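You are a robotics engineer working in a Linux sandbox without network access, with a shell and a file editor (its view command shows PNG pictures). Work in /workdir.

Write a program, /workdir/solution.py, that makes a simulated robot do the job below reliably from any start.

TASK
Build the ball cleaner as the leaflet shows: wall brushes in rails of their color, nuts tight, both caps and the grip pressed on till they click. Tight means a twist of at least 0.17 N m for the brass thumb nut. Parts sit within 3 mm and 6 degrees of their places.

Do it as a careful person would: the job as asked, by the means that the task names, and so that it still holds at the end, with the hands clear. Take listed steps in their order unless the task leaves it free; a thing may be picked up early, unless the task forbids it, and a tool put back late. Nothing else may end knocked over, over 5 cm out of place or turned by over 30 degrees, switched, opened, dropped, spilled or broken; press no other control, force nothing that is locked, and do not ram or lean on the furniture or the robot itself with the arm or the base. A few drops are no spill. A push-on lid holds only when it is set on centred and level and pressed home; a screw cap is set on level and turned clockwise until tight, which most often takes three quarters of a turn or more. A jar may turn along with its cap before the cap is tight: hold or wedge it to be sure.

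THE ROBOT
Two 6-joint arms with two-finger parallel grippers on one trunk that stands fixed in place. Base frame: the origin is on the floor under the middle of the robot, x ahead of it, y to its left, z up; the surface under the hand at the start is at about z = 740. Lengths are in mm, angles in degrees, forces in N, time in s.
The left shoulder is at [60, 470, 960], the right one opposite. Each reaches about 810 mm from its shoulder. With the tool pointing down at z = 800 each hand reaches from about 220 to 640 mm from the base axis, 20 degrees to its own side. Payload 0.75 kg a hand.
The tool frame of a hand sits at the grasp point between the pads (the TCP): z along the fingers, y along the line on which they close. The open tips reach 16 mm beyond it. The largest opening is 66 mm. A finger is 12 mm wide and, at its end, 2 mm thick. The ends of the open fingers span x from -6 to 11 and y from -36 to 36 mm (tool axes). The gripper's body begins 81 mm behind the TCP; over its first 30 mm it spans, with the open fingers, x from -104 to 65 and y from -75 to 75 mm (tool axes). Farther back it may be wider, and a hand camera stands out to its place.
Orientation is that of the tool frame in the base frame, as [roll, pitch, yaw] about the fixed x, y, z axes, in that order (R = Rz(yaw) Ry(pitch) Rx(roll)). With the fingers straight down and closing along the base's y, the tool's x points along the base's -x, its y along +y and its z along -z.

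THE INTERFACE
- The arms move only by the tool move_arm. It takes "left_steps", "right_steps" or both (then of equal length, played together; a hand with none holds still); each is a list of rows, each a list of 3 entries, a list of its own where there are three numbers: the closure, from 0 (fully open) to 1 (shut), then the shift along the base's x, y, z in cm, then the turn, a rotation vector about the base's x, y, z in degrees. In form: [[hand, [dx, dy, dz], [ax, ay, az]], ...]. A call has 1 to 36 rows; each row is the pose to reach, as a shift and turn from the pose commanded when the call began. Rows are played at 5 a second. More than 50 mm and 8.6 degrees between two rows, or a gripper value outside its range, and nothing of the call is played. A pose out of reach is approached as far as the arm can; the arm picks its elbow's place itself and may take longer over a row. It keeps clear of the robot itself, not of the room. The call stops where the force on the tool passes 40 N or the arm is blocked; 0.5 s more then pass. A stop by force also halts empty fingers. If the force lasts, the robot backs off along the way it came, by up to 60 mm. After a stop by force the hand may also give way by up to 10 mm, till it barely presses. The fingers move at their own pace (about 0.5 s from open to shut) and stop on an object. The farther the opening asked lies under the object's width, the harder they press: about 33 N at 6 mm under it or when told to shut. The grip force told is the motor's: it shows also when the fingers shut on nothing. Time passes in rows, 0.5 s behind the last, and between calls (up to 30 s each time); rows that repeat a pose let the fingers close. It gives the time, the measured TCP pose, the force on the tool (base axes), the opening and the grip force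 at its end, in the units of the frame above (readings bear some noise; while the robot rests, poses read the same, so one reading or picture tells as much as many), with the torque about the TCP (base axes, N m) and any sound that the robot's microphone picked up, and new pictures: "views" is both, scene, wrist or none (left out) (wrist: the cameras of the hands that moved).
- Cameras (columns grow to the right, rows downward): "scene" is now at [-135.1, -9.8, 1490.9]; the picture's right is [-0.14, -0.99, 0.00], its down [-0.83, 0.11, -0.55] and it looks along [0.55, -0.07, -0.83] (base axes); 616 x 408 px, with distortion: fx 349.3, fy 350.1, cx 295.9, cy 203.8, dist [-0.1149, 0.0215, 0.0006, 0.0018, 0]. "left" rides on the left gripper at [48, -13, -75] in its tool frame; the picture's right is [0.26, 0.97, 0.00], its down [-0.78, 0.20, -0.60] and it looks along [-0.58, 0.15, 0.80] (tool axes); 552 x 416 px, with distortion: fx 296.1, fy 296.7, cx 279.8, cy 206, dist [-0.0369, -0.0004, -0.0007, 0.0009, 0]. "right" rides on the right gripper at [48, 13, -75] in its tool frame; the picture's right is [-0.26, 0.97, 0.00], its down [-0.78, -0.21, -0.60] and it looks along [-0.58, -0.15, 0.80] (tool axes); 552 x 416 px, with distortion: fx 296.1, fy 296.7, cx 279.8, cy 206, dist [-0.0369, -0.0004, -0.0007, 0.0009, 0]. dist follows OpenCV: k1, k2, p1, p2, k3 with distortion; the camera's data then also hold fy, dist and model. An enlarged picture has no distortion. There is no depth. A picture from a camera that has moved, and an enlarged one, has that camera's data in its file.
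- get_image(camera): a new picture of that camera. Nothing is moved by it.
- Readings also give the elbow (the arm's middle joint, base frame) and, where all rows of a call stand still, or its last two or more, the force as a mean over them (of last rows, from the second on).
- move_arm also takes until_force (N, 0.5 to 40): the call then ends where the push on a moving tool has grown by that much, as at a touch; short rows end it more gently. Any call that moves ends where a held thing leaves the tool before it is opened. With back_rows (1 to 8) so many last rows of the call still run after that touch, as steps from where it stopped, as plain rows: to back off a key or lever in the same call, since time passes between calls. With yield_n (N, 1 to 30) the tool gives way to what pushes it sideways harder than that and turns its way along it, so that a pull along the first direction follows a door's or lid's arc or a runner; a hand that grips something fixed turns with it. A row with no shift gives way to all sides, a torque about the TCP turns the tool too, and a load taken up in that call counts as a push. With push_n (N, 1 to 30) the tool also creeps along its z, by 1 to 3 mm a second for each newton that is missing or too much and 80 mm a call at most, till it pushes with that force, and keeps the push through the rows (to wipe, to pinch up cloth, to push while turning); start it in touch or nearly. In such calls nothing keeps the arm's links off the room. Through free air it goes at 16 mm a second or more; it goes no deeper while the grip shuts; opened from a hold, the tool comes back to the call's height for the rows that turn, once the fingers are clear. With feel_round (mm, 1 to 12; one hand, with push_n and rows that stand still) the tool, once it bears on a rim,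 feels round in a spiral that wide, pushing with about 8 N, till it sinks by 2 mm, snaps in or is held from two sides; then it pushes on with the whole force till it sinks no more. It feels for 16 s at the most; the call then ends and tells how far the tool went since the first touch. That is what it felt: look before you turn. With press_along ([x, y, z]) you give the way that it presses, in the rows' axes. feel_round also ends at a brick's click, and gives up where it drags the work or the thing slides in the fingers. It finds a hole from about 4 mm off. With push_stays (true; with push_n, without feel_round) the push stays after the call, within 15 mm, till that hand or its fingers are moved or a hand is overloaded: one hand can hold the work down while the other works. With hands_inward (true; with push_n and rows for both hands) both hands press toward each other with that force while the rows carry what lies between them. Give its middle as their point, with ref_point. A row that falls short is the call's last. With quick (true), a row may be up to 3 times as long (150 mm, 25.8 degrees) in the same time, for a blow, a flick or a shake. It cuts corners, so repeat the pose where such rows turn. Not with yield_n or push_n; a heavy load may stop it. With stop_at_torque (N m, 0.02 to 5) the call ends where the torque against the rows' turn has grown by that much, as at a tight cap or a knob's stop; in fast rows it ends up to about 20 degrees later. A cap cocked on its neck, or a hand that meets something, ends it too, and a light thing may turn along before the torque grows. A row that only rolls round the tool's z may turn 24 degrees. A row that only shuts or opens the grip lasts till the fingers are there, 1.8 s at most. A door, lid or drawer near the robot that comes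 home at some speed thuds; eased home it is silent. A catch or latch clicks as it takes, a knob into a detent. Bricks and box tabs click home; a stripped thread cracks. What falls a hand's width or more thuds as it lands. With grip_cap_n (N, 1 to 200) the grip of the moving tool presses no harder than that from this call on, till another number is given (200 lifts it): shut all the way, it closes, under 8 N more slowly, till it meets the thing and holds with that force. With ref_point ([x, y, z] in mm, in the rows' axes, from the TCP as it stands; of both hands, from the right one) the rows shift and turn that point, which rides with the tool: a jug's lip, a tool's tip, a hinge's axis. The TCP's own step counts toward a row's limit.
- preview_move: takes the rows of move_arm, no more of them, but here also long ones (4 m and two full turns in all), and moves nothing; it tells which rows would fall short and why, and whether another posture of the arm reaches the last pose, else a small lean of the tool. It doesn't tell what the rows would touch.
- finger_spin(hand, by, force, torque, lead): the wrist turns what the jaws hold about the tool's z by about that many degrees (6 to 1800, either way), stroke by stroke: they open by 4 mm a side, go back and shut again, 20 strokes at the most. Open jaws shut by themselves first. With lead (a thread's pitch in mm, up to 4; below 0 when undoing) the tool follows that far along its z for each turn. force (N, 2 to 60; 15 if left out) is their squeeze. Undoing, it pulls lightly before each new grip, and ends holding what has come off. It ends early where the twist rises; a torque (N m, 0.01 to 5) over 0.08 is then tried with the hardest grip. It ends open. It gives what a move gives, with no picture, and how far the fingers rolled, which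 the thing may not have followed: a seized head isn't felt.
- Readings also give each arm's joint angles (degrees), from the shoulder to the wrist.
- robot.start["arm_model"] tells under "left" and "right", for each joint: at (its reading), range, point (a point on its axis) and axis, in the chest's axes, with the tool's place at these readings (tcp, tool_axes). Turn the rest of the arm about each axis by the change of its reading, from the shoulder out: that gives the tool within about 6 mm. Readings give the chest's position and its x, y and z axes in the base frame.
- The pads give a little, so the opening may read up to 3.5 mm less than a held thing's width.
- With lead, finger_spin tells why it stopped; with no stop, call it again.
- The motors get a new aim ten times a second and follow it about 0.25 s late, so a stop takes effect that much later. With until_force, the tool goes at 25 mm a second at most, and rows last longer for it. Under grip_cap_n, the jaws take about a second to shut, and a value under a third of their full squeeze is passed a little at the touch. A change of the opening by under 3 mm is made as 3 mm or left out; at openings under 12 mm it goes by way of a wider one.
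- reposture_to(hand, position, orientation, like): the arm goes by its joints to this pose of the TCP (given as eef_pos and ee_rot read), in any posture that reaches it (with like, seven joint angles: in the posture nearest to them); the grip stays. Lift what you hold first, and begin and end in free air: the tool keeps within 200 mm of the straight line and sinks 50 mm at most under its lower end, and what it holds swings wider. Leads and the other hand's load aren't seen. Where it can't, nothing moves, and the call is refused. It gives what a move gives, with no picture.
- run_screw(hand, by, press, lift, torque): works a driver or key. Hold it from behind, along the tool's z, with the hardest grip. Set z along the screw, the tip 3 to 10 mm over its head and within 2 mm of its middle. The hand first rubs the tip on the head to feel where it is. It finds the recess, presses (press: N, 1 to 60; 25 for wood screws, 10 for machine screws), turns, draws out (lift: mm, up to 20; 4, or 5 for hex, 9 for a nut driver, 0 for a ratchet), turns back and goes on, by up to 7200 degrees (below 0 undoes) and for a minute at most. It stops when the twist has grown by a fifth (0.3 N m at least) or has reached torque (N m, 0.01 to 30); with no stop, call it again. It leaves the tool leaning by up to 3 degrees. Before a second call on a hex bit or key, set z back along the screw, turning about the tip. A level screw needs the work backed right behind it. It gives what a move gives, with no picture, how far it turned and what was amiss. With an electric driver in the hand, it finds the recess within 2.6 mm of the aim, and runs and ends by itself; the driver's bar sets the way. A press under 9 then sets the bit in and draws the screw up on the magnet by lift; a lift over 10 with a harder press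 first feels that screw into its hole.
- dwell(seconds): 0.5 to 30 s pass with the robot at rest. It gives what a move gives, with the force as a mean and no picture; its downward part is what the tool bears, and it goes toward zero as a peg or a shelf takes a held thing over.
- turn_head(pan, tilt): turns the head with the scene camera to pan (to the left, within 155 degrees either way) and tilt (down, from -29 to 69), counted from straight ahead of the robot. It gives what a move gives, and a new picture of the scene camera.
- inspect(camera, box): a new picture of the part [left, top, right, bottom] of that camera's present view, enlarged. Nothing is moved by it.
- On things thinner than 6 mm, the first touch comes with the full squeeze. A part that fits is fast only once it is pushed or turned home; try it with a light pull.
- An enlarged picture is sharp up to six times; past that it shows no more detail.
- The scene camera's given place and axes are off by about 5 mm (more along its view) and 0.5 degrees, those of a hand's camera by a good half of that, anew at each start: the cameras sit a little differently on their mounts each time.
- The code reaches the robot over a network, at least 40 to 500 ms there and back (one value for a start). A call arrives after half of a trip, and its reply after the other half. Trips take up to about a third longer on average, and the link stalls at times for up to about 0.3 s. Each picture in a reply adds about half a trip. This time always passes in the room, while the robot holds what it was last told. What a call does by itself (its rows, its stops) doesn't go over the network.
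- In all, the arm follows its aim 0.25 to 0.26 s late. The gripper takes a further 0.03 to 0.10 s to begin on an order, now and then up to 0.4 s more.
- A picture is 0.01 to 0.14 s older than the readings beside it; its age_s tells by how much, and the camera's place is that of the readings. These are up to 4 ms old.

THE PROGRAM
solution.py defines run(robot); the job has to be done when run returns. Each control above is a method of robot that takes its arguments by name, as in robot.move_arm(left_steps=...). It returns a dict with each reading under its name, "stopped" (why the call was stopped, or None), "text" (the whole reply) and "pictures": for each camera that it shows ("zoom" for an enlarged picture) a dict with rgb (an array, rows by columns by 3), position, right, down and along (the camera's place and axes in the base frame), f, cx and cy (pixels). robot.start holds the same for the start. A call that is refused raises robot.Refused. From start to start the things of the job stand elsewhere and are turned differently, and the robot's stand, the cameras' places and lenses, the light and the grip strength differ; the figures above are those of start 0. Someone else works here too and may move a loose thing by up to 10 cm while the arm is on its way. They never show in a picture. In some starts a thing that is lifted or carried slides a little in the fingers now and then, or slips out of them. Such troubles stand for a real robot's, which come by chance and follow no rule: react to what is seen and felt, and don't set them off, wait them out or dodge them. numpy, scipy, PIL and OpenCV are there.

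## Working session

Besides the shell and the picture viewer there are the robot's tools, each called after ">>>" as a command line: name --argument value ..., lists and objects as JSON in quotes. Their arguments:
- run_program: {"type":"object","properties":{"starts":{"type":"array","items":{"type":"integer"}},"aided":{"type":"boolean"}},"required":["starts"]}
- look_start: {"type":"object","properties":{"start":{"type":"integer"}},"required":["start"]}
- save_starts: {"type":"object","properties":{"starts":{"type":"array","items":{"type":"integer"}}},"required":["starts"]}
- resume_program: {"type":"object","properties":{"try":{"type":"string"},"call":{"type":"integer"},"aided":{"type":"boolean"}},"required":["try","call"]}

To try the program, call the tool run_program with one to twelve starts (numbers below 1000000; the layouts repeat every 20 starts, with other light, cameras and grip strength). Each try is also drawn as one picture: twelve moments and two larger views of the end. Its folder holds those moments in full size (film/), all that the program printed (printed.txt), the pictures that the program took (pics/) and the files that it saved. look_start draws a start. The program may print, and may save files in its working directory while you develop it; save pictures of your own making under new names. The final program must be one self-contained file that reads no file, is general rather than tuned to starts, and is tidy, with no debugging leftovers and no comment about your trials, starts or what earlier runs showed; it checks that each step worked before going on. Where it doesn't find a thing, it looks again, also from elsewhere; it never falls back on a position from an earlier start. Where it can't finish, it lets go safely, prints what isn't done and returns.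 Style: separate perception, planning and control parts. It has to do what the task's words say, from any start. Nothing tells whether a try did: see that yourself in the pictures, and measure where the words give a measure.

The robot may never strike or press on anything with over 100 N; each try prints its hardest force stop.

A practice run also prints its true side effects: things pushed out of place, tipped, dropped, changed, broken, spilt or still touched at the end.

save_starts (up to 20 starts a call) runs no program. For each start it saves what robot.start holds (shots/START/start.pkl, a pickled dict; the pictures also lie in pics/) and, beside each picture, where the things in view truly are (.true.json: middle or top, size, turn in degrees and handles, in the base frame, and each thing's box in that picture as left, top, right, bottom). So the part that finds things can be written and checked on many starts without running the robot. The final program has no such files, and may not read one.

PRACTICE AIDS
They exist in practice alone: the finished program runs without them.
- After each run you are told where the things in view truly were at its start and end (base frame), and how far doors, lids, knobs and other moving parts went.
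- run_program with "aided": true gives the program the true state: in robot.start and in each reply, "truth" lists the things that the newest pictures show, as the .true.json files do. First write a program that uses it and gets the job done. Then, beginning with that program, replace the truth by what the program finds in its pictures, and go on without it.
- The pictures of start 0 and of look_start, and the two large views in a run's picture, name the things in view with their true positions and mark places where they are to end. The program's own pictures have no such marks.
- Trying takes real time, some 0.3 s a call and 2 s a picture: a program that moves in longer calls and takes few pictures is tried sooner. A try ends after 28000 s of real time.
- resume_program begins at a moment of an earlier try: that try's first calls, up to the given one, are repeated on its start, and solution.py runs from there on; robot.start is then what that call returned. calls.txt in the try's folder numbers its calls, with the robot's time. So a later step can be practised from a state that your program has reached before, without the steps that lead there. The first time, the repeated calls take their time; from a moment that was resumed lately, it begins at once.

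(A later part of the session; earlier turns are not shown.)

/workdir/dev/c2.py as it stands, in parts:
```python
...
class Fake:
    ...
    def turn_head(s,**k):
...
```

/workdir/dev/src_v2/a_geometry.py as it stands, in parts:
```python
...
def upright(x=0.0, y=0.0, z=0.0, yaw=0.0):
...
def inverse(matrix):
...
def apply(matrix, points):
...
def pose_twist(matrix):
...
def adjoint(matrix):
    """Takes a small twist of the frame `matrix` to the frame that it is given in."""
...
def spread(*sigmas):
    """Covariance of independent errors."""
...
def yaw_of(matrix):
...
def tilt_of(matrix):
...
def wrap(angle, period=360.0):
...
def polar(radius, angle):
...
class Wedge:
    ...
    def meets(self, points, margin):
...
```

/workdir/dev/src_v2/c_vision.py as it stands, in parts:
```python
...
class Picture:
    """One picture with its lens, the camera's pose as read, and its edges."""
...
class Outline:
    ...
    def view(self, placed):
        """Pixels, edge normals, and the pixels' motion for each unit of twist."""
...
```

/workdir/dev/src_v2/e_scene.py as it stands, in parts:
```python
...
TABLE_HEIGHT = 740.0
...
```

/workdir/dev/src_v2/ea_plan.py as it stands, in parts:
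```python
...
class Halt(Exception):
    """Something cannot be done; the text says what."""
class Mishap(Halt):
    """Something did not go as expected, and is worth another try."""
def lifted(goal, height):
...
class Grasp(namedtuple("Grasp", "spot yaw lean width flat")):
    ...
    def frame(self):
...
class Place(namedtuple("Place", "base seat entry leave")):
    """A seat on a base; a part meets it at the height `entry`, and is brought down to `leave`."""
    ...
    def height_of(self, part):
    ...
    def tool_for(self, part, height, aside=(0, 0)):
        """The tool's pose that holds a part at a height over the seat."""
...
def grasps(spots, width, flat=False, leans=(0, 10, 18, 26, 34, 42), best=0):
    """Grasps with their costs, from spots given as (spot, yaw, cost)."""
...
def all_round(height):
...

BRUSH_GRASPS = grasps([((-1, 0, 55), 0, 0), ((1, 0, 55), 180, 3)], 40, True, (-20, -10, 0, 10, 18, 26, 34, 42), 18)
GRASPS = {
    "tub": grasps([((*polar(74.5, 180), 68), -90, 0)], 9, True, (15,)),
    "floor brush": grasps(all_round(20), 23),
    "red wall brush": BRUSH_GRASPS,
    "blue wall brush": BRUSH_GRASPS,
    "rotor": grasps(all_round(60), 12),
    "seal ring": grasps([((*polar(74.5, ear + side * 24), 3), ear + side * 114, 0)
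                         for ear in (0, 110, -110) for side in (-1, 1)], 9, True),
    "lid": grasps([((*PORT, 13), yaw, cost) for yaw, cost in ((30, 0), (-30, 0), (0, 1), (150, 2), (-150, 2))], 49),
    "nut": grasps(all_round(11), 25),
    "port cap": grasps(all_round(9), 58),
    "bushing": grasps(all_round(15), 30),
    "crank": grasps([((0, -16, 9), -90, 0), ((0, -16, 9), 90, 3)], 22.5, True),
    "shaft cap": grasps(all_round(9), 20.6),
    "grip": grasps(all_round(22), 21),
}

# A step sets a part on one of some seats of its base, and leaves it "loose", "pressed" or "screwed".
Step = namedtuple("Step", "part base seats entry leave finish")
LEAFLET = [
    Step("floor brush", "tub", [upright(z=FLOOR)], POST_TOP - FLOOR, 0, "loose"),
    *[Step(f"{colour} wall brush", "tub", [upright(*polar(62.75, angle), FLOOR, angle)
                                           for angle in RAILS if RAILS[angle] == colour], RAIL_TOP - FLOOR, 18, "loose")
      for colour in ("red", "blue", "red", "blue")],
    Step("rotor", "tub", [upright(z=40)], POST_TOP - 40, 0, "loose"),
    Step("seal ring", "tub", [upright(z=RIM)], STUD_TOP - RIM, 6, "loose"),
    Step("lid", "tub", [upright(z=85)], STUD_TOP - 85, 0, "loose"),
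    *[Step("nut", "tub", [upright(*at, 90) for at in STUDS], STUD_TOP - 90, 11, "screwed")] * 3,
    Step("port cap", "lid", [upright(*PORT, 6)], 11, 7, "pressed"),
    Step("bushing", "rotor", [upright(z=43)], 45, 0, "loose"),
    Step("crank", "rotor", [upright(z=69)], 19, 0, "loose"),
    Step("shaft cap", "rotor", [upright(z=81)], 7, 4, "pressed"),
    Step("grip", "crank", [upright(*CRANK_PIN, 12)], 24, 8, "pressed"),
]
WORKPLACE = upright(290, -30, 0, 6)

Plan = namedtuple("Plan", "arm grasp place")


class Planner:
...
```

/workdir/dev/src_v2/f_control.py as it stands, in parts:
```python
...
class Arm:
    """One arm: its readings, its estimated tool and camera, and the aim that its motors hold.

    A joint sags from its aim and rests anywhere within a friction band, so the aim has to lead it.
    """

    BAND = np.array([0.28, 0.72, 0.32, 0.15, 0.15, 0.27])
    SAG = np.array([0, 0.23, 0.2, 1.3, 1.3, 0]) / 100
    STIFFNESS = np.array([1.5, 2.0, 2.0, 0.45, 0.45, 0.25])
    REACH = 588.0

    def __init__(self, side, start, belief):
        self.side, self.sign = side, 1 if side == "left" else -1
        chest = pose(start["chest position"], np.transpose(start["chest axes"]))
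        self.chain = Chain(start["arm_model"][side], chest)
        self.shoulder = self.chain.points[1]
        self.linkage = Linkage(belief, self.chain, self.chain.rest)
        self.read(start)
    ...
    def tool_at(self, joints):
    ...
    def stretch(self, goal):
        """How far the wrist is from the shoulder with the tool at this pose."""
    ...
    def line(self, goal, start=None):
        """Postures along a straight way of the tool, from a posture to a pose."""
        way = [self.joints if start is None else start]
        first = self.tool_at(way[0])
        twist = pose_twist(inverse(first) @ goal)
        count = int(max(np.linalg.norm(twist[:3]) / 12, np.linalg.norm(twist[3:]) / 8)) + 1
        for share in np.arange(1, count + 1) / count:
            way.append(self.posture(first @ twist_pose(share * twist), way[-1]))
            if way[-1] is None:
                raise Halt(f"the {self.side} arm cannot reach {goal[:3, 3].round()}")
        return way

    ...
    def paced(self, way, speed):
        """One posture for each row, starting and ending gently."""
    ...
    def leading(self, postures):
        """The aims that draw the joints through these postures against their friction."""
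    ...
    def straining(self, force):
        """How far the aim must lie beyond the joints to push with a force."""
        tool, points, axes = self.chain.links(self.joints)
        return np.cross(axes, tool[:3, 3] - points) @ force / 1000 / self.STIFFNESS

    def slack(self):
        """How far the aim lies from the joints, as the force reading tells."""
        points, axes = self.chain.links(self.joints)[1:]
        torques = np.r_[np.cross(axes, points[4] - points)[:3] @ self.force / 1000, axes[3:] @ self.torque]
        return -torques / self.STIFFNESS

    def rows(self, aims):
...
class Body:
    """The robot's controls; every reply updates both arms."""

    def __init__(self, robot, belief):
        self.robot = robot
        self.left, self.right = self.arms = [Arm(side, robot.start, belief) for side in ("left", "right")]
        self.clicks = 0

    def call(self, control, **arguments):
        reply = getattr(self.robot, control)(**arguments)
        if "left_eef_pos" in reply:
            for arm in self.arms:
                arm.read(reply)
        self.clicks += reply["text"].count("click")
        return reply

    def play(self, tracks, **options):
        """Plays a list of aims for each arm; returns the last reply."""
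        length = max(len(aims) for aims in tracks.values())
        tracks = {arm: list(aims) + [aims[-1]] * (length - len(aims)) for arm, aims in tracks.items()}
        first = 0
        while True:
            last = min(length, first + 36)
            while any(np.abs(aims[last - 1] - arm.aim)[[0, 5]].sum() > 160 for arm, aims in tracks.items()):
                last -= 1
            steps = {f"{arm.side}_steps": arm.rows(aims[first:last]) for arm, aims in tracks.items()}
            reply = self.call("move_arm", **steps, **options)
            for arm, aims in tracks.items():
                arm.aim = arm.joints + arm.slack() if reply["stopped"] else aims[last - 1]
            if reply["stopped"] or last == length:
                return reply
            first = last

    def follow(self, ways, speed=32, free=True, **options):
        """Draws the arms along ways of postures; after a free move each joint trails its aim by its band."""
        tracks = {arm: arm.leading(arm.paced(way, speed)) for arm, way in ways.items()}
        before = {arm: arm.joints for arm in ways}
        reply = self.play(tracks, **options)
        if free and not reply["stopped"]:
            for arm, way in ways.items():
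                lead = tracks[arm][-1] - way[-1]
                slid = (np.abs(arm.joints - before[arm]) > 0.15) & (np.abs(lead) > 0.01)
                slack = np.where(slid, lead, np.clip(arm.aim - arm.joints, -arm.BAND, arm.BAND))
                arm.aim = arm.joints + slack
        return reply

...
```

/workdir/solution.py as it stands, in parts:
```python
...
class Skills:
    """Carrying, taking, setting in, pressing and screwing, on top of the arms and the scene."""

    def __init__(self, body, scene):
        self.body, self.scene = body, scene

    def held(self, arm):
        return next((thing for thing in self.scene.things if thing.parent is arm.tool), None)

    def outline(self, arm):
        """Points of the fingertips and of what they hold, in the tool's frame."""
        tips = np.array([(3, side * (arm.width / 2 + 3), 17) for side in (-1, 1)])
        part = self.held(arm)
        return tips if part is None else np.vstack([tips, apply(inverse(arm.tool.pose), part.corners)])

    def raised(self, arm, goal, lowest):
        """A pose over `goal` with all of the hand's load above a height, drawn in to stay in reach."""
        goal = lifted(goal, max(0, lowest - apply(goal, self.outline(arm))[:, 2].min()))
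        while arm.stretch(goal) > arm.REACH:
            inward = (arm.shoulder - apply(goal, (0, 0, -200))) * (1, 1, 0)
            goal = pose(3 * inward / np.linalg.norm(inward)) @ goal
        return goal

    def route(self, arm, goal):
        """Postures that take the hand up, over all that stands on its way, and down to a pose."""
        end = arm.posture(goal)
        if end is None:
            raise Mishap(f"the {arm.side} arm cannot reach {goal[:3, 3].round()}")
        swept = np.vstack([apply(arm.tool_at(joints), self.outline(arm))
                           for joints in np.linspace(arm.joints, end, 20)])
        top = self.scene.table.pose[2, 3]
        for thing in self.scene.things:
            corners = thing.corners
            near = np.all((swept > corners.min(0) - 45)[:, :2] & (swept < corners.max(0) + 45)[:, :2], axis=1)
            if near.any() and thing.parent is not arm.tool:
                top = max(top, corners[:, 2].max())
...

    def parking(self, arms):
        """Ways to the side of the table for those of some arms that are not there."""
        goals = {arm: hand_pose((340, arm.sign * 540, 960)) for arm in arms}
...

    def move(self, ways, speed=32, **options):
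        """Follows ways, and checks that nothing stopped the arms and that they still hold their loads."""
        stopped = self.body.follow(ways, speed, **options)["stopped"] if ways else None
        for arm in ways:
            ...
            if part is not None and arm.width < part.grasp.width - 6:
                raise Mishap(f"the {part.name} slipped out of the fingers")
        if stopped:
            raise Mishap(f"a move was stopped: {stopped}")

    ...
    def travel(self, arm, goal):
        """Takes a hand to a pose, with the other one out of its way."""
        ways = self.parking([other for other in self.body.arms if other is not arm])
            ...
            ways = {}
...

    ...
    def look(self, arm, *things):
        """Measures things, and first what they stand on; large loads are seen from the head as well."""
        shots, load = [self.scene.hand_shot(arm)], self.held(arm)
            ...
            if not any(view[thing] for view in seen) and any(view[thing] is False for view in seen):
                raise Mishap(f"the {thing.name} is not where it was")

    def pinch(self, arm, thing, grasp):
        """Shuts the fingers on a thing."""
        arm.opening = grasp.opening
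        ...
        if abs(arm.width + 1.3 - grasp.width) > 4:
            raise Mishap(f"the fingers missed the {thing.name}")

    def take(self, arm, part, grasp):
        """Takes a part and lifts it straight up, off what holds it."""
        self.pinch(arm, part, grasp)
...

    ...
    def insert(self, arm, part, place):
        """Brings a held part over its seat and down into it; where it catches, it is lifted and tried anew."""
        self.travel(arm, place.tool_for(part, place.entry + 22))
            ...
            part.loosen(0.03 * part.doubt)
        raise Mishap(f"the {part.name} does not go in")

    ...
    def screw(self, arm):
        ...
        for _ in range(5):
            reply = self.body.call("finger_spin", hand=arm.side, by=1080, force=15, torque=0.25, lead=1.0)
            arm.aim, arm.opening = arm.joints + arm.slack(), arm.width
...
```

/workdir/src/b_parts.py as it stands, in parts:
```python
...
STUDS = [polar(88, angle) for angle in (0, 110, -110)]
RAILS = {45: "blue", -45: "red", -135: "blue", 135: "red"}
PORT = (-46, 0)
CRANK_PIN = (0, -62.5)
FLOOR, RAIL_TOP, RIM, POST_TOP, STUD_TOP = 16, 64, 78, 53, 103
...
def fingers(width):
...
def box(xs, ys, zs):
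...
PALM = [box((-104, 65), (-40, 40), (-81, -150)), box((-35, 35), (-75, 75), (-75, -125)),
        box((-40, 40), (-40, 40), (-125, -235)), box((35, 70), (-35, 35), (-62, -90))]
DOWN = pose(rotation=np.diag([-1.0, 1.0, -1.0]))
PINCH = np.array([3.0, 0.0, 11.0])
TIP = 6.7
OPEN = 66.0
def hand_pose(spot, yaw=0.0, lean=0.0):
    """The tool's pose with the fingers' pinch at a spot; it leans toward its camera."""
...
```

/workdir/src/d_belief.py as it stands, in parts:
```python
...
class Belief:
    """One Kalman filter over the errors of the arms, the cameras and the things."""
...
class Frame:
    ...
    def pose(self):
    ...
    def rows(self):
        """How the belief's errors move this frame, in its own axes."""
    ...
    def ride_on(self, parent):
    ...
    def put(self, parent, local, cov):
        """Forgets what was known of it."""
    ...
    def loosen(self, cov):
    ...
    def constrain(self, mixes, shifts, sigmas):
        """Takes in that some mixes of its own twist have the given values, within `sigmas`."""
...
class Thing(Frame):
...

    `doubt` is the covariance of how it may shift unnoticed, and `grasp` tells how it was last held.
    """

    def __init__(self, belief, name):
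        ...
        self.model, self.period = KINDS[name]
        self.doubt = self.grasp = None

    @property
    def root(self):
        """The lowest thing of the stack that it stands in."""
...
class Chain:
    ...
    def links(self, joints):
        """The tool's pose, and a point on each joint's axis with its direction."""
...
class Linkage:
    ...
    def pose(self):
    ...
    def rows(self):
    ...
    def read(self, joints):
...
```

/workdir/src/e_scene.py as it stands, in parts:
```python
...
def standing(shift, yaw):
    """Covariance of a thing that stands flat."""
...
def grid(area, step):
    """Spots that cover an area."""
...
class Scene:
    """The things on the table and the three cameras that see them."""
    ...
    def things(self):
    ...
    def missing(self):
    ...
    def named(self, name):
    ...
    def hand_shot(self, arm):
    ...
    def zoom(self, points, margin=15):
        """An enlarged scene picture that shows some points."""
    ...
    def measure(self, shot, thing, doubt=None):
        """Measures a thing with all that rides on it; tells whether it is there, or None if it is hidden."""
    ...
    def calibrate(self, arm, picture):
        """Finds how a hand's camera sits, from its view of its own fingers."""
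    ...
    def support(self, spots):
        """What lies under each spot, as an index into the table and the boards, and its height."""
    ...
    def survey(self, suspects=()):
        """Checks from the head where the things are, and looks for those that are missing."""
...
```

```bash
cd /workdir; python3 - <<'E'
import re
p='src/b_parts.py'; s=open(p).read()
s=s.replace('''DOWN = pose(rotation=np.diag([-1.0, 1.0, -1.0]))
''','''TRUNK = box((-300, 142), (-650, 650), (870, 902))
DOWN = pose(rotation=np.diag([-1.0, 1.0, -1.0]))
''')
open(p,'w').write(s)
p='src/d_belief.py'; s=open(p).read()
s=s.replace('''    `doubt` is the covariance of how it may shift unnoticed, and `grasp` tells how it was last held.
''','''    `doubt` is the covariance of how it may shift unnoticed, `grasp` tells how it was last held,
    and `fast` whether it has been screwed or pressed home.
''').replace('''        self.doubt = self.grasp = None
''','''        self.doubt, self.grasp, self.fast = None, None, False
''')
open(p,'w').write(s)

p='src/f_control.py'; s=open(p).read()
s=s.replace('''    STIFFNESS = np.array([1.5, 2.0, 2.0, 0.45, 0.45, 0.25])
''','''    STIFFNESS = np.array([1.35, 3.9, 3.8, 0.8, 1.0, 0.25])
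    READ_STIFFNESS = np.array([1.5, 2.0, 2.0, 0.45, 0.45, 0.25])
''')
s=s.replace('''                raise Halt(f"the {self.side} arm cannot reach''','''                raise Mishap(f"the {self.side} arm cannot reach''')
s=s.replace('''        return np.cross(axes, tool[:3, 3] - points) @ force / 1000 / self.STIFFNESS
''','''        bend = np.cross(axes, tool[:3, 3] - points) @ force / 1000 / self.STIFFNESS
        return bend + np.clip(bend, -self.BAND, self.BAND)
''')
s=s.replace('''        return -torques / self.STIFFNESS
''','''        return -torques / self.READ_STIFFNESS
''')
s=s.replace('''    """The robot's controls; every reply updates both arms."""
''','''    """The robot's controls; every reply updates both arms and the count of parts that clicked home."""
''')
s=s.replace('''        self.clicks += reply["text"].count("click")
        return reply
''','''        heard = str(reply.get("heard"))
        self.clicks += heard.count("snap") + heard.count("click") - heard.count("pop")
        return reply
''')
old=s[s.index("    def play(self"):s.index("    def follow(self")]
new='''    def play(self, tracks):
        """Plays a list of aims for each arm; returns why they were stopped, or None."""
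        length = max(len(aims) for aims in tracks.values())
        tracks = {arm: list(aims) + [aims[-1]] * (length - len(aims)) for arm, aims in tracks.items()}
        first, stopped = 0, None
        while first < length and not stopped:
            last = min(length, first + 36)
            while any(np.abs(aims[last - 1] - arm.aim)[[0, 5]].sum() > 160 for arm, aims in tracks.items()):
                last -= 1
            reply = self.call("move_arm", **{f"{arm.side}_steps": arm.rows(aims[first:last])
                                             for arm, aims in tracks.items()})
            stopped = reply["stopped"] or ("out of reach" if "out of reach" in reply["text"] else None)
            for arm, aims in tracks.items():
                arm.aim = arm.joints + arm.slack() if stopped else aims[last - 1]
            first = last
        return stopped

'''
s=s.replace(old,new)
old=s[s.index("    def follow(self"):]
new='''    def follow(self, ways, speed, free=True):
        """Draws the arms along ways of postures; after a free move each joint trails its aim by its band."""
        tracks = {arm: arm.leading(arm.paced(way, speed)) for arm, way in ways.items()}
        before = {arm: arm.joints for arm in ways}
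        stopped = self.play(tracks)
        if free and not stopped:
            for arm, way in ways.items():
                lead = tracks[arm][-1] - way[-1]
                slid = (np.abs(arm.joints - before[arm]) > 0.15) & (np.abs(lead) > 0.01)
                slack = np.where(slid, lead, np.clip(arm.aim - arm.joints, -arm.BAND, arm.BAND))
                arm.aim = arm.joints + slack
        return stopped

    def strain(self, arm, aim):
        """Eases the aim of an arm that bears on something to a new one."""
        return self.play({arm: [*np.linspace(arm.aim, aim, 5)[1:], aim]})

    def grip(self, arm, opening):
        """Opens or shuts a hand that stands still."""
        arm.opening = min(opening, OPEN)
        self.play({arm: [arm.aim] * 3})


'''
s=s.replace(old,new)
open(p,'w').write(s)

p='src/ea_plan.py'; s=open(p).read()
head=s[:s.index("BRUSH_GRASPS =")]
body='''BRUSH_GRASPS = grasps([((-1, 0, 55), 0, 0), ((1, 0, 55), 180, 3)], 40, True, (-20, -10, 0, 10, 18, 26, 34, 42), 18)
GRASPS = {
    "floor brush": grasps(all_round(20), 23),
    "red wall brush": BRUSH_GRASPS,
    "blue wall brush": BRUSH_GRASPS,
    "rotor": grasps(all_round(60), 12),
    "seal ring": grasps([((*polar(75, ear + side * 24), height), ear + side * 114, cost)
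                         for ear in (0, 110, -110) for side in (-1, 1) for height, cost in ((3, 0), (7, 4))], 9, True),
    "lid": grasps([((*PORT, 13), yaw, cost) for yaw, cost in ((30, 0), (-30, 0), (0, 1), (150, 2), (-150, 2))], 49),
    "nut": grasps(all_round(11), 25),
    "port cap": grasps(all_round(9), 58),
    "bushing": grasps(all_round(15), 30),
    "crank": grasps([((0, -16, 9), -90, 0), ((0, -16, 9), 90, 3)], 22.5, True),
    "shaft cap": grasps(all_round(9), 20.6),
    "grip": grasps(all_round(22), 21.6),
}
# The wrist turns a nut about the tool's own axis.
SPINS = grasps([((*polar(-PINCH[0], yaw), 11), yaw, 0) for yaw in range(0, 360, 20)], 25, leans=(0,))
TUB_BY_WALL = grasps([((-74.5, 0, 68), -90, 0)], 9, True, (15,))
TUB_BY_POST = grasps([((0, 0, 44), yaw, 0) for yaw in (-90, 90)], 8, leans=(0, 10, 18))


def pokes(part):
    """Ways to set shut fingertips on the top of a part."""
    return grasps(all_round(part.model.high[2] + TIP), 0, leans=(0, 10))


# A step sets a part on one of some seats of its base, and leaves it "loose", "pressed" or "screwed".
Step = namedtuple("Step", "part base seats entry leave finish")
LEAFLET = [
    Step("floor brush", "tub", [upright(z=FLOOR)], POST_TOP - FLOOR, 0, "loose"),
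    *[Step(f"{colour} wall brush", "tub", [upright(*polar(62.75, angle), FLOOR, angle)
                                           for angle in RAILS if RAILS[angle] == colour], RAIL_TOP - FLOOR, 18, "loose")
      for colour in ("red", "blue", "red", "blue")],
    Step("rotor", "tub", [upright(z=40)], POST_TOP - 40, 0, "loose"),
    Step("seal ring", "tub", [upright(z=RIM)], STUD_TOP - RIM, 6, "loose"),
    Step("lid", "tub", [upright(z=RIM + 5)], STUD_TOP - RIM - 5, 1, "loose"),
    *[Step("nut", "tub", [upright(*at, RIM + 10) for at in STUDS], STUD_TOP - RIM - 10, 9, "screwed")] * 3,
    Step("port cap", "lid", [upright(*PORT, 9)], 8, 1, "pressed"),
    Step("bushing", "lid", [upright(z=-1.5)], 46.5, 0, "loose"),
    Step("crank", "rotor", [upright(z=69)], 18.5, 0, "loose"),
    Step("shaft cap", "rotor", [upright(z=81)], 6.5, 1, "pressed"),
    Step("grip", "crank", [upright(*CRANK_PIN, 10)], 25, 8, "pressed"),
]
# Here both hands reach all of the tub from straight above.
WORKPLACE = upright(292, -35, 0, 6)
BARE_TABLE = Area((370, 0), (120, 360))


class Planner:
    """Chooses the arm, the grasp and the seat, within reach and clear of all things."""

    def __init__(self, arms, scene):
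        self.arms, self.scene = arms, scene

    def clear(self, tool, opening, but):
        """Tells whether the hand at a pose is free of the table, the boards and all things but one."""
        lumps = [(lump, tool @ at) for lump, at in fingers(opening)] + [(lump, tool) for lump in PALM]
        corners = np.vstack([apply(at, lump.vertices) for lump, at in lumps])
        if np.any(corners[:, 2] < self.scene.support(corners[:, :2])[1] - 1):
            return False
        points = np.vstack([apply(thing.pose, thing.model.points) for thing in self.scene.things
                            if thing is not but])
        points = points[(np.linalg.norm(points - tool[:3, 3], axis=1) < 180) & (points[:, 2] > TABLE_HEIGHT + 15)]
        return not any(lump.meets(apply(inverse(at), points), 1.5) for lump, at in lumps)

    def workable(self, arm, tool, rise, opening, but):
        """Tells whether an arm can come straight down to a pose from some height."""
        if max(arm.stretch(tool), arm.stretch(lifted(tool, rise))) > arm.REACH - 6:
            return False
        postures = [arm.posture(lifted(tool, height)) for height in (0, rise)]
        return all(joints is not None and abs(joints[5]) < 165 for joints in postures) \\
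            and self.clear(tool, opening, but)

    def awkwardness(self, arm, tool):
        """A cost for turning the wrist far and for reaching far."""
        away = tool[:3, 3] - arm.shoulder
        twist = wrap(yaw_of(tool @ DOWN) - np.degrees(np.arctan2(away[1], away[0])))
        return (twist / 130) ** 2 + (arm.stretch(tool) / 600) ** 4

    def holds(self, thing, where, choices, arms=None):
        """Yields the workable ones of some grasps on a thing at a pose as (cost, arm, grasp), best first."""
        ranked = [(cost + self.awkwardness(arm, where @ grasp.tool), arm, grasp) for arm in arms or self.arms
                  for cost, grasp in choices if arm.stretch(where @ grasp.tool) < arm.REACH]
        for cost, arm, grasp in sorted(ranked, key=lambda entry: entry[0]):
            if self.workable(arm, where @ grasp.tool, 50, grasp.opening, thing):
                yield cost, arm, grasp

    def hold(self, thing, choices, arms=None):
        """The best arm and grasp for a thing where it stands."""
        for _, arm, grasp in self.holds(thing, thing.pose, choices, arms):
            return arm, grasp
        raise Halt(f"no hand can reach the {thing.name}")

    def delivery(self, arm, part, grasp, places, limit=np.inf):
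        """The cost and the best of some places for a part that is held in some way, or None."""
        turns = [0] if part.period else range(0, 360, 20)
        places = [place._replace(seat=place.seat @ upright(yaw=yaw)) for place in places for yaw in turns]
        ranked = [(self.awkwardness(arm, place.pose @ grasp.tool), place) for place in places]
        for cost, place in sorted(ranked, key=lambda entry: entry[0]):
            tool = lifted(place.pose @ grasp.tool, place.leave)
            if cost < limit and self.workable(arm, tool, place.entry + 22 - place.leave, grasp.width + 8, part):
                return cost, place
        return None

    def carry(self, part, where, choices, places):
        """The best arm and grasp to take a part from a pose to one of some places, or None."""
        best, least = None, np.inf
        for cost, arm, grasp in self.holds(part, where, choices):
            if cost >= least:
                break
            found = self.delivery(arm, part, grasp, places, least - cost)
            if found:
                best, least = (arm, grasp), cost + found[0]
        return best

    def seats(self, part, step):
        """The places of a step that no other part has taken."""
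        base = self.scene.named(step.base)[0]
        taken = [twin.local[:2, 3] for twin in self.scene.named(part.name) if twin.parent is base and twin is not part]
        return [Place(base, seat, step.entry, step.leave) for seat in step.seats
                if all(np.linalg.norm(seat[:2, 3] - spot) > 15 for spot in taken)]

    def stops(self, part):
        """Places on the bare table with room for a part and a hand, the nearest first."""
        spots = grid(BARE_TABLE, 30)
        size = np.abs(np.r_[part.model.low[:2], part.model.high[:2]]).max()
        for thing in self.scene.things:
            if thing is not part:
                local = apply(inverse(thing.pose), np.insert(spots, 2, thing.pose[2, 3], axis=1))[:, :2]
                outside = np.maximum(np.maximum(thing.model.low[:2] - local, local - thing.model.high[:2]), 0)
                spots = spots[np.linalg.norm(outside, axis=1) > size + (20 if thing.name == "board" else 45)]
        return [Place(self.scene.table, upright(*spot, 0, yaw), 0, 0)
                for spot in sorted(spots, key=lambda spot: np.linalg.norm(spot - part.pose[:2, 3]))
                for yaw in (range(0, 360, 90) if part.period else [0])]

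    def last_grasps(self, step):
        return SPINS if step.finish == "screwed" else GRASPS[step.part]

    def stages(self, part, step):
        """Yields the stops from which a part can be carried to its seat."""
        for stop in self.stops(part) if "wall brush" not in part.name else ():
            if self.carry(part, stop.pose, self.last_grasps(step), self.seats(part, step)):
                yield stop

    def pick(self, part, step):
        """The arm and the grasp that take a part to its seat, or else to a stop on the way there."""
        direct = self.carry(part, part.pose, self.last_grasps(step), self.seats(part, step))
        if direct:
            return direct
        for stop in self.stages(part, step):
            first = self.carry(part, part.pose, GRASPS[part.name], [stop])
            if first:
                return first
        raise Halt(f"no hand can bring the {part.name} to its seat")

    def first_of(self, arm, part, places):
        """The first of some places to which an arm can bring the part that it holds."""
        for place in places:
            found = self.delivery(arm, part, part.grasp, [place])
            if found:
                return found[1]
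        raise Halt(f"there is no place for the {part.name} within reach")

    def place(self, arm, part, step):
        """Where to bring a held part: to its seat if this grasp will do, else to a stop."""
        fit = any(part.grasp is grasp for _, grasp in self.last_grasps(step))
        found = fit and self.delivery(arm, part, part.grasp, self.seats(part, step))
        return found[1] if found else self.first_of(arm, part, self.stages(part, step))

    def sits(self, part, step):
        """Tells whether a part is in a seat of a step, or as deep in it as it goes before it is made fast."""
        for place in self.seats(part, step):
            off = inverse(place.seat) @ part.local
            highest = 0 if part.fast or step.finish == "loose" else step.leave + 2
            if part.parent is place.base and np.linalg.norm(off[:2, 3]) < 2.7 and -4 < off[2, 3] < highest + 2.7 \\
                    and tilt_of(off) < 5.5 and (not part.period or abs(yaw_of(off)) < 5.5):
                return True
        return False


'''
open(p,'w').write(head+body)
E
cat > src/g_skills.py <<'E'
# =============================================================================
# Control: moves that are guided by pictures
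# =============================================================================

# Sideways offsets at which a part is tried on its seat, one after another.
PROBES = [(0, 0), (0, 0), (0, 0)] + [polar(0.8 + 0.1 * i, 137.5 * i) for i in range(7)]
PRESS_FORCES = (10, 17, 23, 28, 33)
NUT_TORQUE = 0.25
NEAREST_AIM = 222.0


class Skills:
    """Carrying, taking, setting in, pressing and screwing, on top of the arms and the scene."""

    def __init__(self, body, scene):
        self.body, self.scene = body, scene

    def held(self, arm):
        return next((thing for thing in self.scene.things if thing.parent is arm.tool), None)

    def holder(self, part):
        return next((arm for arm in self.body.arms if part.parent is arm.tool), None)

    def outline(self, arm):
        """Points of the fingertips and of what they hold, in the tool's frame."""
        tips = np.array([(3, side * (arm.width / 2 + 3), 17) for side in (-1, 1)])
        part = self.held(arm)
        return tips if part is None else np.vstack([tips, apply(inverse(arm.tool.pose), part.corners)])

    def raised(self, arm, goal, lowest):
        """A pose over `goal` with all of the hand's load above a height, drawn in to stay in reach."""
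        goal = lifted(goal, max(0, lowest - apply(goal, self.outline(arm))[:, 2].min()))
        while arm.stretch(goal) > arm.REACH:
            inward = (arm.shoulder - apply(goal, (0, 0, -200))) * (1, 1, 0)
            goal = pose(3 * inward / np.linalg.norm(inward)) @ goal
        return goal

    def route(self, arm, goal):
        """Postures that take the hand up, over all that stands on its way, and down to a pose."""
        end = arm.posture(goal)
        if end is None:
            raise Mishap(f"the {arm.side} arm cannot reach {goal[:3, 3].round()}")
        swept = np.vstack([apply(arm.tool_at(joints), self.outline(arm))
                           for joints in np.linspace(arm.joints, end, 20)])
        top = self.scene.table.pose[2, 3]
        for thing in self.scene.things:
            corners = thing.corners
            near = np.all((swept > corners.min(0) - 45)[:, :2] & (swept < corners.max(0) + 45)[:, :2], axis=1)
            if near.any() and thing.parent is not arm.tool:
                top = max(top, corners[:, 2].max())
        rise = arm.line(self.raised(arm, arm.tool.pose, top + 22))
        sink = arm.line(self.raised(arm, goal, top + 22), end)[::-1]
        return rise + list(np.linspace(rise[-1], sink[0], 16)[1:-1]) + sink

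    def parking(self, arms):
        """Ways to the side of the table for those of some arms that are not there."""
        goals = {arm: hand_pose((340, arm.sign * 540, 960)) for arm in arms}
        return {arm: self.route(arm, goal) for arm, goal in goals.items()
                if np.linalg.norm((arm.tool.pose - goal)[:3, 3]) > 60}

    def move(self, ways, speed=32, free=True):
        """Follows ways, and checks that nothing stopped the arms and that they still hold their loads."""
        stopped = self.body.follow(ways, speed, free) if ways else None
        for arm in ways:
            part = self.held(arm)
            if part is not None and arm.width < part.grasp.width - 6:
                part.parent = None
                raise Mishap(f"the {part.name} slipped out of the fingers")
        if stopped:
            raise Mishap(f"a move was stopped: {stopped}")

    def park(self):
        self.move(self.parking(self.body.arms))

    def travel(self, arm, goal):
        """Takes a hand to a pose, with the other one out of its way."""
        ways = self.parking([other for other in self.body.arms if other is not arm])
        if arm.sign * goal[1, 3] < 120:
            self.move(ways)
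            ways = {}
        self.move({arm: self.route(arm, goal), **ways})

    def settle(self, arm, goal, within=1.0, tries=3):
        """Goes straight to a pose and trims until the fingertips and their load are there within some mm."""
        points = self.outline(arm)
        for _ in range(tries):
            miss = apply(goal, points) - apply(arm.tool.pose, points)
            if np.linalg.norm(miss * (1, 1, 0.4), axis=1).max() < within:
                return
            self.move({arm: arm.line(goal)}, 12)

    def rise(self, arm, height):
        self.move({arm: arm.line(self.raised(arm, lifted(arm.tool.pose, height), 0))}, 12)

    def look(self, arm, *things):
        """Measures things, and first what they stand on; large loads are seen from the head as well."""
        shots, load = [self.scene.hand_shot(arm)], self.held(arm)
        if load in things and np.ptp(load.corners, axis=0).max() > 140:
            shots.append(self.scene.zoom(np.vstack([thing.corners for thing in things])))
        order = list(dict.fromkeys([thing.root for thing in things] + list(things)))
        seen = [{thing: self.scene.measure(shot, thing) for thing in order} for shot in shots]
        for thing in things:
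            if not any(view[thing] for view in seen) and any(view[thing] is False for view in seen):
                raise Mishap(f"the {thing.name} is not where it was")

    def approach(self, arm, thing, grasp, opening):
        """Brings the fingers just over a thing, looking at it on the way."""
        arm.opening = opening
        above = min(thing.model.high[2] - grasp.spot[2], 14) + 12
        self.travel(arm, lifted(thing.pose @ grasp.tool, above + 25))
        self.look(arm, thing)
        self.settle(arm, lifted(thing.pose @ grasp.tool, above), 1.5)
        self.look(arm, thing)

    def pinch(self, arm, thing, grasp):
        """Shuts the fingers on a thing."""
        self.approach(arm, thing, grasp, grasp.opening)
        self.settle(arm, thing.pose @ grasp.tool, 1.2)
        self.body.grip(arm, 0)
        thing.root.loosen(standing(1.5, 0.5))
        thing.grasp = grasp
        if abs(arm.width + 1.3 - grasp.width) > 4:
            raise Mishap(f"the fingers missed the {thing.name}")

    def take(self, arm, part, grasp):
        """Takes a part and lifts it straight up, off what holds it."""
        self.pinch(arm, part, grasp)
        part.ride_on(arm.tool)
        to_part = adjoint(grasp.frame)
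        part.doubt, part.fast = to_part @ spread(3, 0.3, 3, 1, 6, 2) @ to_part.T, False
        part.loosen(to_part @ spread(0.7, 3, 0.7, 3, 1.5, 3 if grasp.flat else 1) @ to_part.T)
        off = pose_twist(inverse(grasp.frame) @ grasp.tool @ part.local @ grasp.frame)
        fixed = [1, 3, 5] if grasp.flat else [1, 3]
        part.constrain(adjoint(inverse(grasp.frame))[fixed], -off[fixed], [0.25, 0.7, 1.0][:len(fixed)])
        self.rise(arm, 28)
        self.look(arm, part)

    def lower(self, arm, part, place, aside=(0, 0)):
        """Lowers a held part in short steps, so that it never bears hard on anything; returns its height."""
        lowest = place.leave - 3
        while True:
            height = max(place.height_of(part) - 7, lowest)
            self.move({arm: arm.line(place.tool_for(part, height, aside))}, 5, free=False)
            if place.height_of(part) > height + 4 or height == lowest:
                return place.height_of(part)

    def insert(self, arm, part, place):
        """Brings a held part over its seat and down into it; where it catches, it is lifted and tried anew."""
        self.travel(arm, place.tool_for(part, place.entry + 22))
        part.loosen(0.03 * part.doubt)
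        self.look(arm, place.base, part)
        height = place.entry
        for aside in PROBES:
            self.settle(arm, place.tool_for(part, height + 7), 1.5, 2)
            self.look(arm, place.base, part)
            self.settle(arm, place.tool_for(part, height + 3, aside), 0.6)
            height = min(self.lower(arm, part, place, aside), place.entry + 3)
            if height < place.leave + 2.5:
                return
            part.loosen(0.03 * part.doubt)
        raise Mishap(f"the {part.name} does not go in")

    def set_down(self, arm, part, place):
        """Stands a held part on the table."""
        self.travel(arm, place.tool_for(part, 25))
        self.look(arm, part)
        self.settle(arm, place.tool_for(part, 7), 1.5)
        self.lower(arm, part, place)
        self.release(arm, part, place)
        part.doubt = standing(4, 3 if part.period else 0.01)

    def back_off(self, arm, thing):
        """Opens the fingers round a thing, rises clear of it and looks at it."""
        self.body.grip(arm, thing.grasp.width + 8)
        self.rise(arm, min(thing.model.high[2] - thing.grasp.spot[2], 20) + 25)
        self.look(arm, thing)

    def release(self, arm, part, place):
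        """Lets go of a part at a place, and measures how it sits."""
        yaw = 2 if part.period else 0.01
        part.put(place.base, place.seat, spread(0.7, 0.7, 2, 1, 1, yaw))
        part.doubt = spread(2, 2, 4 + place.leave / 2, 3, 3, 2.5 * yaw)
        part.root.loosen(standing(0.7, 0.3))
        self.back_off(arm, part)
        part.doubt = spread(0.5, 0.5, 0.5, 2, 2, 4 * yaw)

    def press(self, arm, part, poke):
        """Pushes on the top of a part with shut fingers, harder and harder, until it clicks."""
        clicks = self.body.clicks
        self.approach(arm, part, poke, 0)
        touch = part.pose @ poke.tool
        self.settle(arm, lifted(touch, 4), 0.8)
        self.move({arm: arm.line(lifted(touch, -2))}, 5, free=False)
        for force in PRESS_FORCES:
            posture = arm.line(lifted(touch, (arm.tool.pose - touch)[2, 3]))[-1]
            if self.body.clicks > clicks or self.body.strain(arm, posture + arm.straining((0, 0, -force))):
                break
        self.body.strain(arm, arm.joints)
        part.loosen(spread(0.5, 0.5, max(2, part.local[2, 3] * 0), 1, 1, 0.01))
        part.root.loosen(standing(0.7, 0.3))
        self.rise(arm, 25)

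    def screw(self, arm):
        """Runs a pinched nut down its stud; tells whether it got tight."""
        for _ in range(5):
            reply = self.body.call("finger_spin", hand=arm.side, by=1080, force=15, torque=NUT_TORQUE, lead=1.0)
            arm.aim, arm.opening = arm.joints + arm.slack(), arm.width
            if reply["stopped"] or "tight" in reply["text"] or "twist" in reply["text"]:
                return True
        return False

    def draw(self, arm, tool):
        """Draws what the fingers pinch to a pose, leading it by as much as it lags, and lets the arm go slack."""
        lag = np.zeros(6)
        for _ in range(4):
            aims = [joints + lag for joints in arm.paced(arm.line(tool), 12)]
            aims = [aim for aim in aims if arm.chain.links(aim)[0][0, 3] > NEAREST_AIM]
            if not aims or self.body.play({arm: aims}) or np.linalg.norm((arm.tool.pose - tool)[:2, 3]) < 5:
                break
            lag = 0.9 * (arm.aim - arm.joints)
        self.body.strain(arm, arm.joints)

    def drag(self, arm, tub, grasp, goal):
        """Slides the tub over the table."""
        self.pinch(arm, tub, grasp)
        self.draw(arm, goal @ grasp.tool)
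        moved = inverse(tub.parent.pose) @ arm.tool.pose @ inverse(grasp.tool)
        tub.put(tub.parent, upright(*moved[:2, 3], 0, yaw_of(moved)), standing(8, 6))
        self.back_off(arm, tub)


E
cat > src/h_job.py <<'E'
# =============================================================================
# The job: the leaflet's steps, each checked and tried again where needed
# =============================================================================

HEAD_ANGLES = [(0, 46), (14, 54), (-14, 54), (0, 38)]


class Job:
    TRIES = 6

    def __init__(self, robot):
        belief = Belief()
        self.body = Body(robot, belief)
        self.scene = Scene(self.body, belief)
        self.planner = Planner(self.body.arms, self.scene)
        self.skills = Skills(self.body, self.scene)
        self.fitted = []

    def look_round(self, suspects=()):
        """Finds the kit with the arms out of the way, from more sides as long as something is missing."""
        self.skills.park()
        for pan, tilt in HEAD_ANGLES:
            self.scene.turn_head(pan, tilt)
            self.scene.survey(suspects)
            if not self.scene.missing:
                return

    def recover(self, thing):
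        """Gets the hands clear after a mishap, and makes sure where a thing is."""
        for arm in self.body.arms:
            if not self.skills.held(arm) and arm.opening < arm.width - 1:
                self.body.grip(arm, arm.width + 10)
        self.look_round([thing])

    def persist(self, action, thing, *arguments):
        """Does something with a thing, and tries it again after a mishap."""
        mishap = None
        for _ in range(self.TRIES):
            try:
                if mishap or not thing.parent:
                    self.recover(thing)
                if not thing.parent:
                    raise Halt(f"the {thing.name} is nowhere to be seen")
                return action(thing, *arguments)
            except Mishap as trouble:
                print(f"Trouble: {trouble}.")
                mishap = trouble
        raise Halt(mishap)

    def fetch(self, tub):
        """Draws the tub to the workplace: by its wall, and the last bit by its post."""
        goal = self.scene.table.pose @ WORKPLACE
        if np.linalg.norm((tub.pose - goal)[:2, 3]) > 80:
            arm, grasp = self.planner.hold(tub, TUB_BY_WALL)
            self.skills.drag(arm, tub, grasp, goal)
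        for _ in range(2):
            if np.linalg.norm((tub.pose - goal)[:2, 3]) > 12:
                arm, grasp = self.planner.hold(tub, TUB_BY_POST)
                self.skills.drag(arm, tub, grasp, pose(goal[:3, 3], tub.pose[:3, :3]))

    def carry(self, part, step):
        """Takes a part to its seat, or to a stop on the way there."""
        arm = self.skills.holder(part)
        if arm is None:
            arm, grasp = self.planner.pick(part, step)
            self.skills.take(arm, part, grasp)
        place = self.planner.place(arm, part, step)
        if place.base is self.scene.table:
            self.skills.set_down(arm, part, place)
            return
        self.skills.insert(arm, part, place)
        if step.finish == "screwed":
            part.fast = self.skills.screw(arm)
        self.skills.release(arm, part, place)

    def press_home(self, part):
        """Presses a part on, and again any other one that has come off meanwhile."""
        pressed = [part] + [other for other, step in self.fitted if step.finish == "pressed"][::-1]
        for target in pressed:
            if self.body.clicks < len(pressed):
                arm, poke = self.planner.hold(target, pokes(target))
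                self.skills.press(arm, target, poke)
        if self.body.clicks < len(pressed):
            raise Mishap(f"the {part.name} does not click")

    def fit(self, part, step):
        """Does what is still to do for a step."""
        for _ in range(3):
            if not self.planner.sits(part, step):
                self.carry(part, step)
        if not self.planner.sits(part, step):
            raise Mishap(f"the {part.name} does not sit right")
        if step.finish == "pressed":
            self.press_home(part)

    def do(self, step):
        spare = [part for part in self.scene.kit
                 if part.name == step.part and all(part is not other for other, _ in self.fitted)]
        part = max(spare, key=lambda part: part.pose[0, 3] if part.parent else 0)
        self.persist(self.fit, part, step)
        self.fitted.append((part, step))

    def prepare(self):
        for arm in self.body.arms:
            self.scene.calibrate(arm, Picture(self.body.robot.start["pictures"][arm.side]))
        self.look_round()
        self.persist(self.fetch, self.scene.tub)

    def build(self):
        self.prepare()
        for step in LEAFLET:
            self.do(step)
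        self.skills.park()


def run(robot):
    Job(robot).build()
E
sed -i 's/spread(0.5, 0.5, max(2, part.local\[2, 3\] \* 0), 1, 1, 0.01)/spread(0.5, 0.5, 3, 1, 1, 0.01)/' src/g_skills.py; cat dev/off.py | head -20; cat dev/c2.py | head -30
```

```text
import glob,json,pickle,time,sys,os
for f in sorted(glob.glob('/workdir/src/*.py')): exec(compile(open(f).read(),f,'exec'))
np.set_printoptions(precision=2,suppress=True,linewidth=170)
def load(f):
    j=json.load(open(f[:-4]+'.json')); j['rgb']=cv2.imread(f)[:,:,::-1].copy(); return Picture(j)
def camcov(Tcb,st,sr):
    A=adjoint(inverse(Tcb)); return A@spread(st,st,st,sr,sr,sr)@A.T
def draw(pic,items,scale=2,box=None,gamma=0.8):
    im=(255*(pic.rgb[:,:,::-1]/255.)**gamma).astype(np.uint8)
    x0,y0,x1,y1=box or (0,0,*pic.size)
    im=cv2.resize(im[y0:y1,x0:x1],None,fx=scale,fy=scale,interpolation=cv2.INTER_CUBIC)
    for members,T,bl,col in items:
        o=Outline(pic,members,T,bl,limit=3000)
        for u,v in pic.project(apply(T,o.points)):
            cv2.circle(im,(int(((u-x0+.5)*scale-.5)*4),int(((v-y0+.5)*scale-.5)*4)),4,col,-1,cv2.LINE_AA,2)
    return im
LAY=[('board',upright(570,300,740)),('floor brush',upright(605,362,749)),('seal ring',upright(605,362,761)),('rotor',upright(478,300,749,60)),('bushing',upright(472,405,749))]+[(('red','blue')[i%2]+' wall brush',upright(465+70*i,185,749)) for i in range(4)]
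RAY=[('board',upright(570,-280,740)),('lid',upright(605,-342,761)),('crank',upright(465,-245.5,749)),('port cap',upright(472,-168,749)),('shaft cap',upright(530,-218,749)),('grip',upright(470,-390,749))]+[('nut',upright(545+65*i,-155,749)) for i in range(3)]
exec(open('dev/off.py').read())
class Fake:
    def __init__(s,st):
        s.start=pickle.load(open(f'shots/{st}/start.pkl','rb')); s.st=st; s.log=pickle.load(open(f'runs/007_start{st}/log.pkl','rb'))['log']
    def turn_head(s,**k):
        r=dict(s.log[1]['reply']); r['pictures']={'scene':{**r['pictures']['scene'],'rgb':cv2.imread(f'runs/007_start{s.st}/pics/002_scene.png')[:,:,::-1].copy()}}; return r
for st in map(int,sys.argv[1:]):
    b=Belief(); body=Body(Fake(st),b); sc=Scene(body,b); sc.turn_head(0,46); print('white',sc.white)
    def show(name,shot,mid,half,n=1):
        t=time.time(); c=sc.candidates(shot,name,mid,half)
        print(f'{name:16s} {time.time()-t:.1f}s',' | '.join(f'{col:.2f} {sh:.2f} ({T[0,3]:.0f},{T[1,3]:.0f},{T[2,3]:.0f},{yaw_of(T):.0f})' for _,col,sh,T in c[:3]))
        for _,_,_,T in c:
            if n and all(np.linalg.norm((T-o.pose)[:2,3])>20 for o in sc.named(name)): o=sc.add(name,sc.table,upright(T[0,3],T[1,3],T[2,3]-sc.table.pose[2,3] if name not in('board','tub') else 0,yaw_of(T)),standing(10,3)+spread(0,0,4*(name in ON_PEGS),0,0,0)); n-=1; sc.measure(shot,o); print('     ',o.local[:3,3].round(1),round(yaw_of(o.pose),1)) if name in ON_PEGS else 0
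    ov=Shot(sc.overview,sc.head)
    show('board',ov,(520,0),(200,480),2); show('tub',ov,(480,0),(200,400))
    for f,names in(('003',['seal ring','floor brush','rotor','red wall brush','blue wall brush','bushing']),('005',['lid','crank','port cap','grip','nut','shaft cap'])):
        shot=Shot(load(f'runs/007_start{st}/pics/{f}_zoom.png'),sc.head)
        sc.measure(shot,[o for o in sc.named('board') if (o.pose[1,3]>0)==(f=='003')][0])
        for n in names: show(n,shot,(570,300 if f=='003' else -280),(160,180),{'nut':3}.get(n,2 if 'wall' in n else 1))
```

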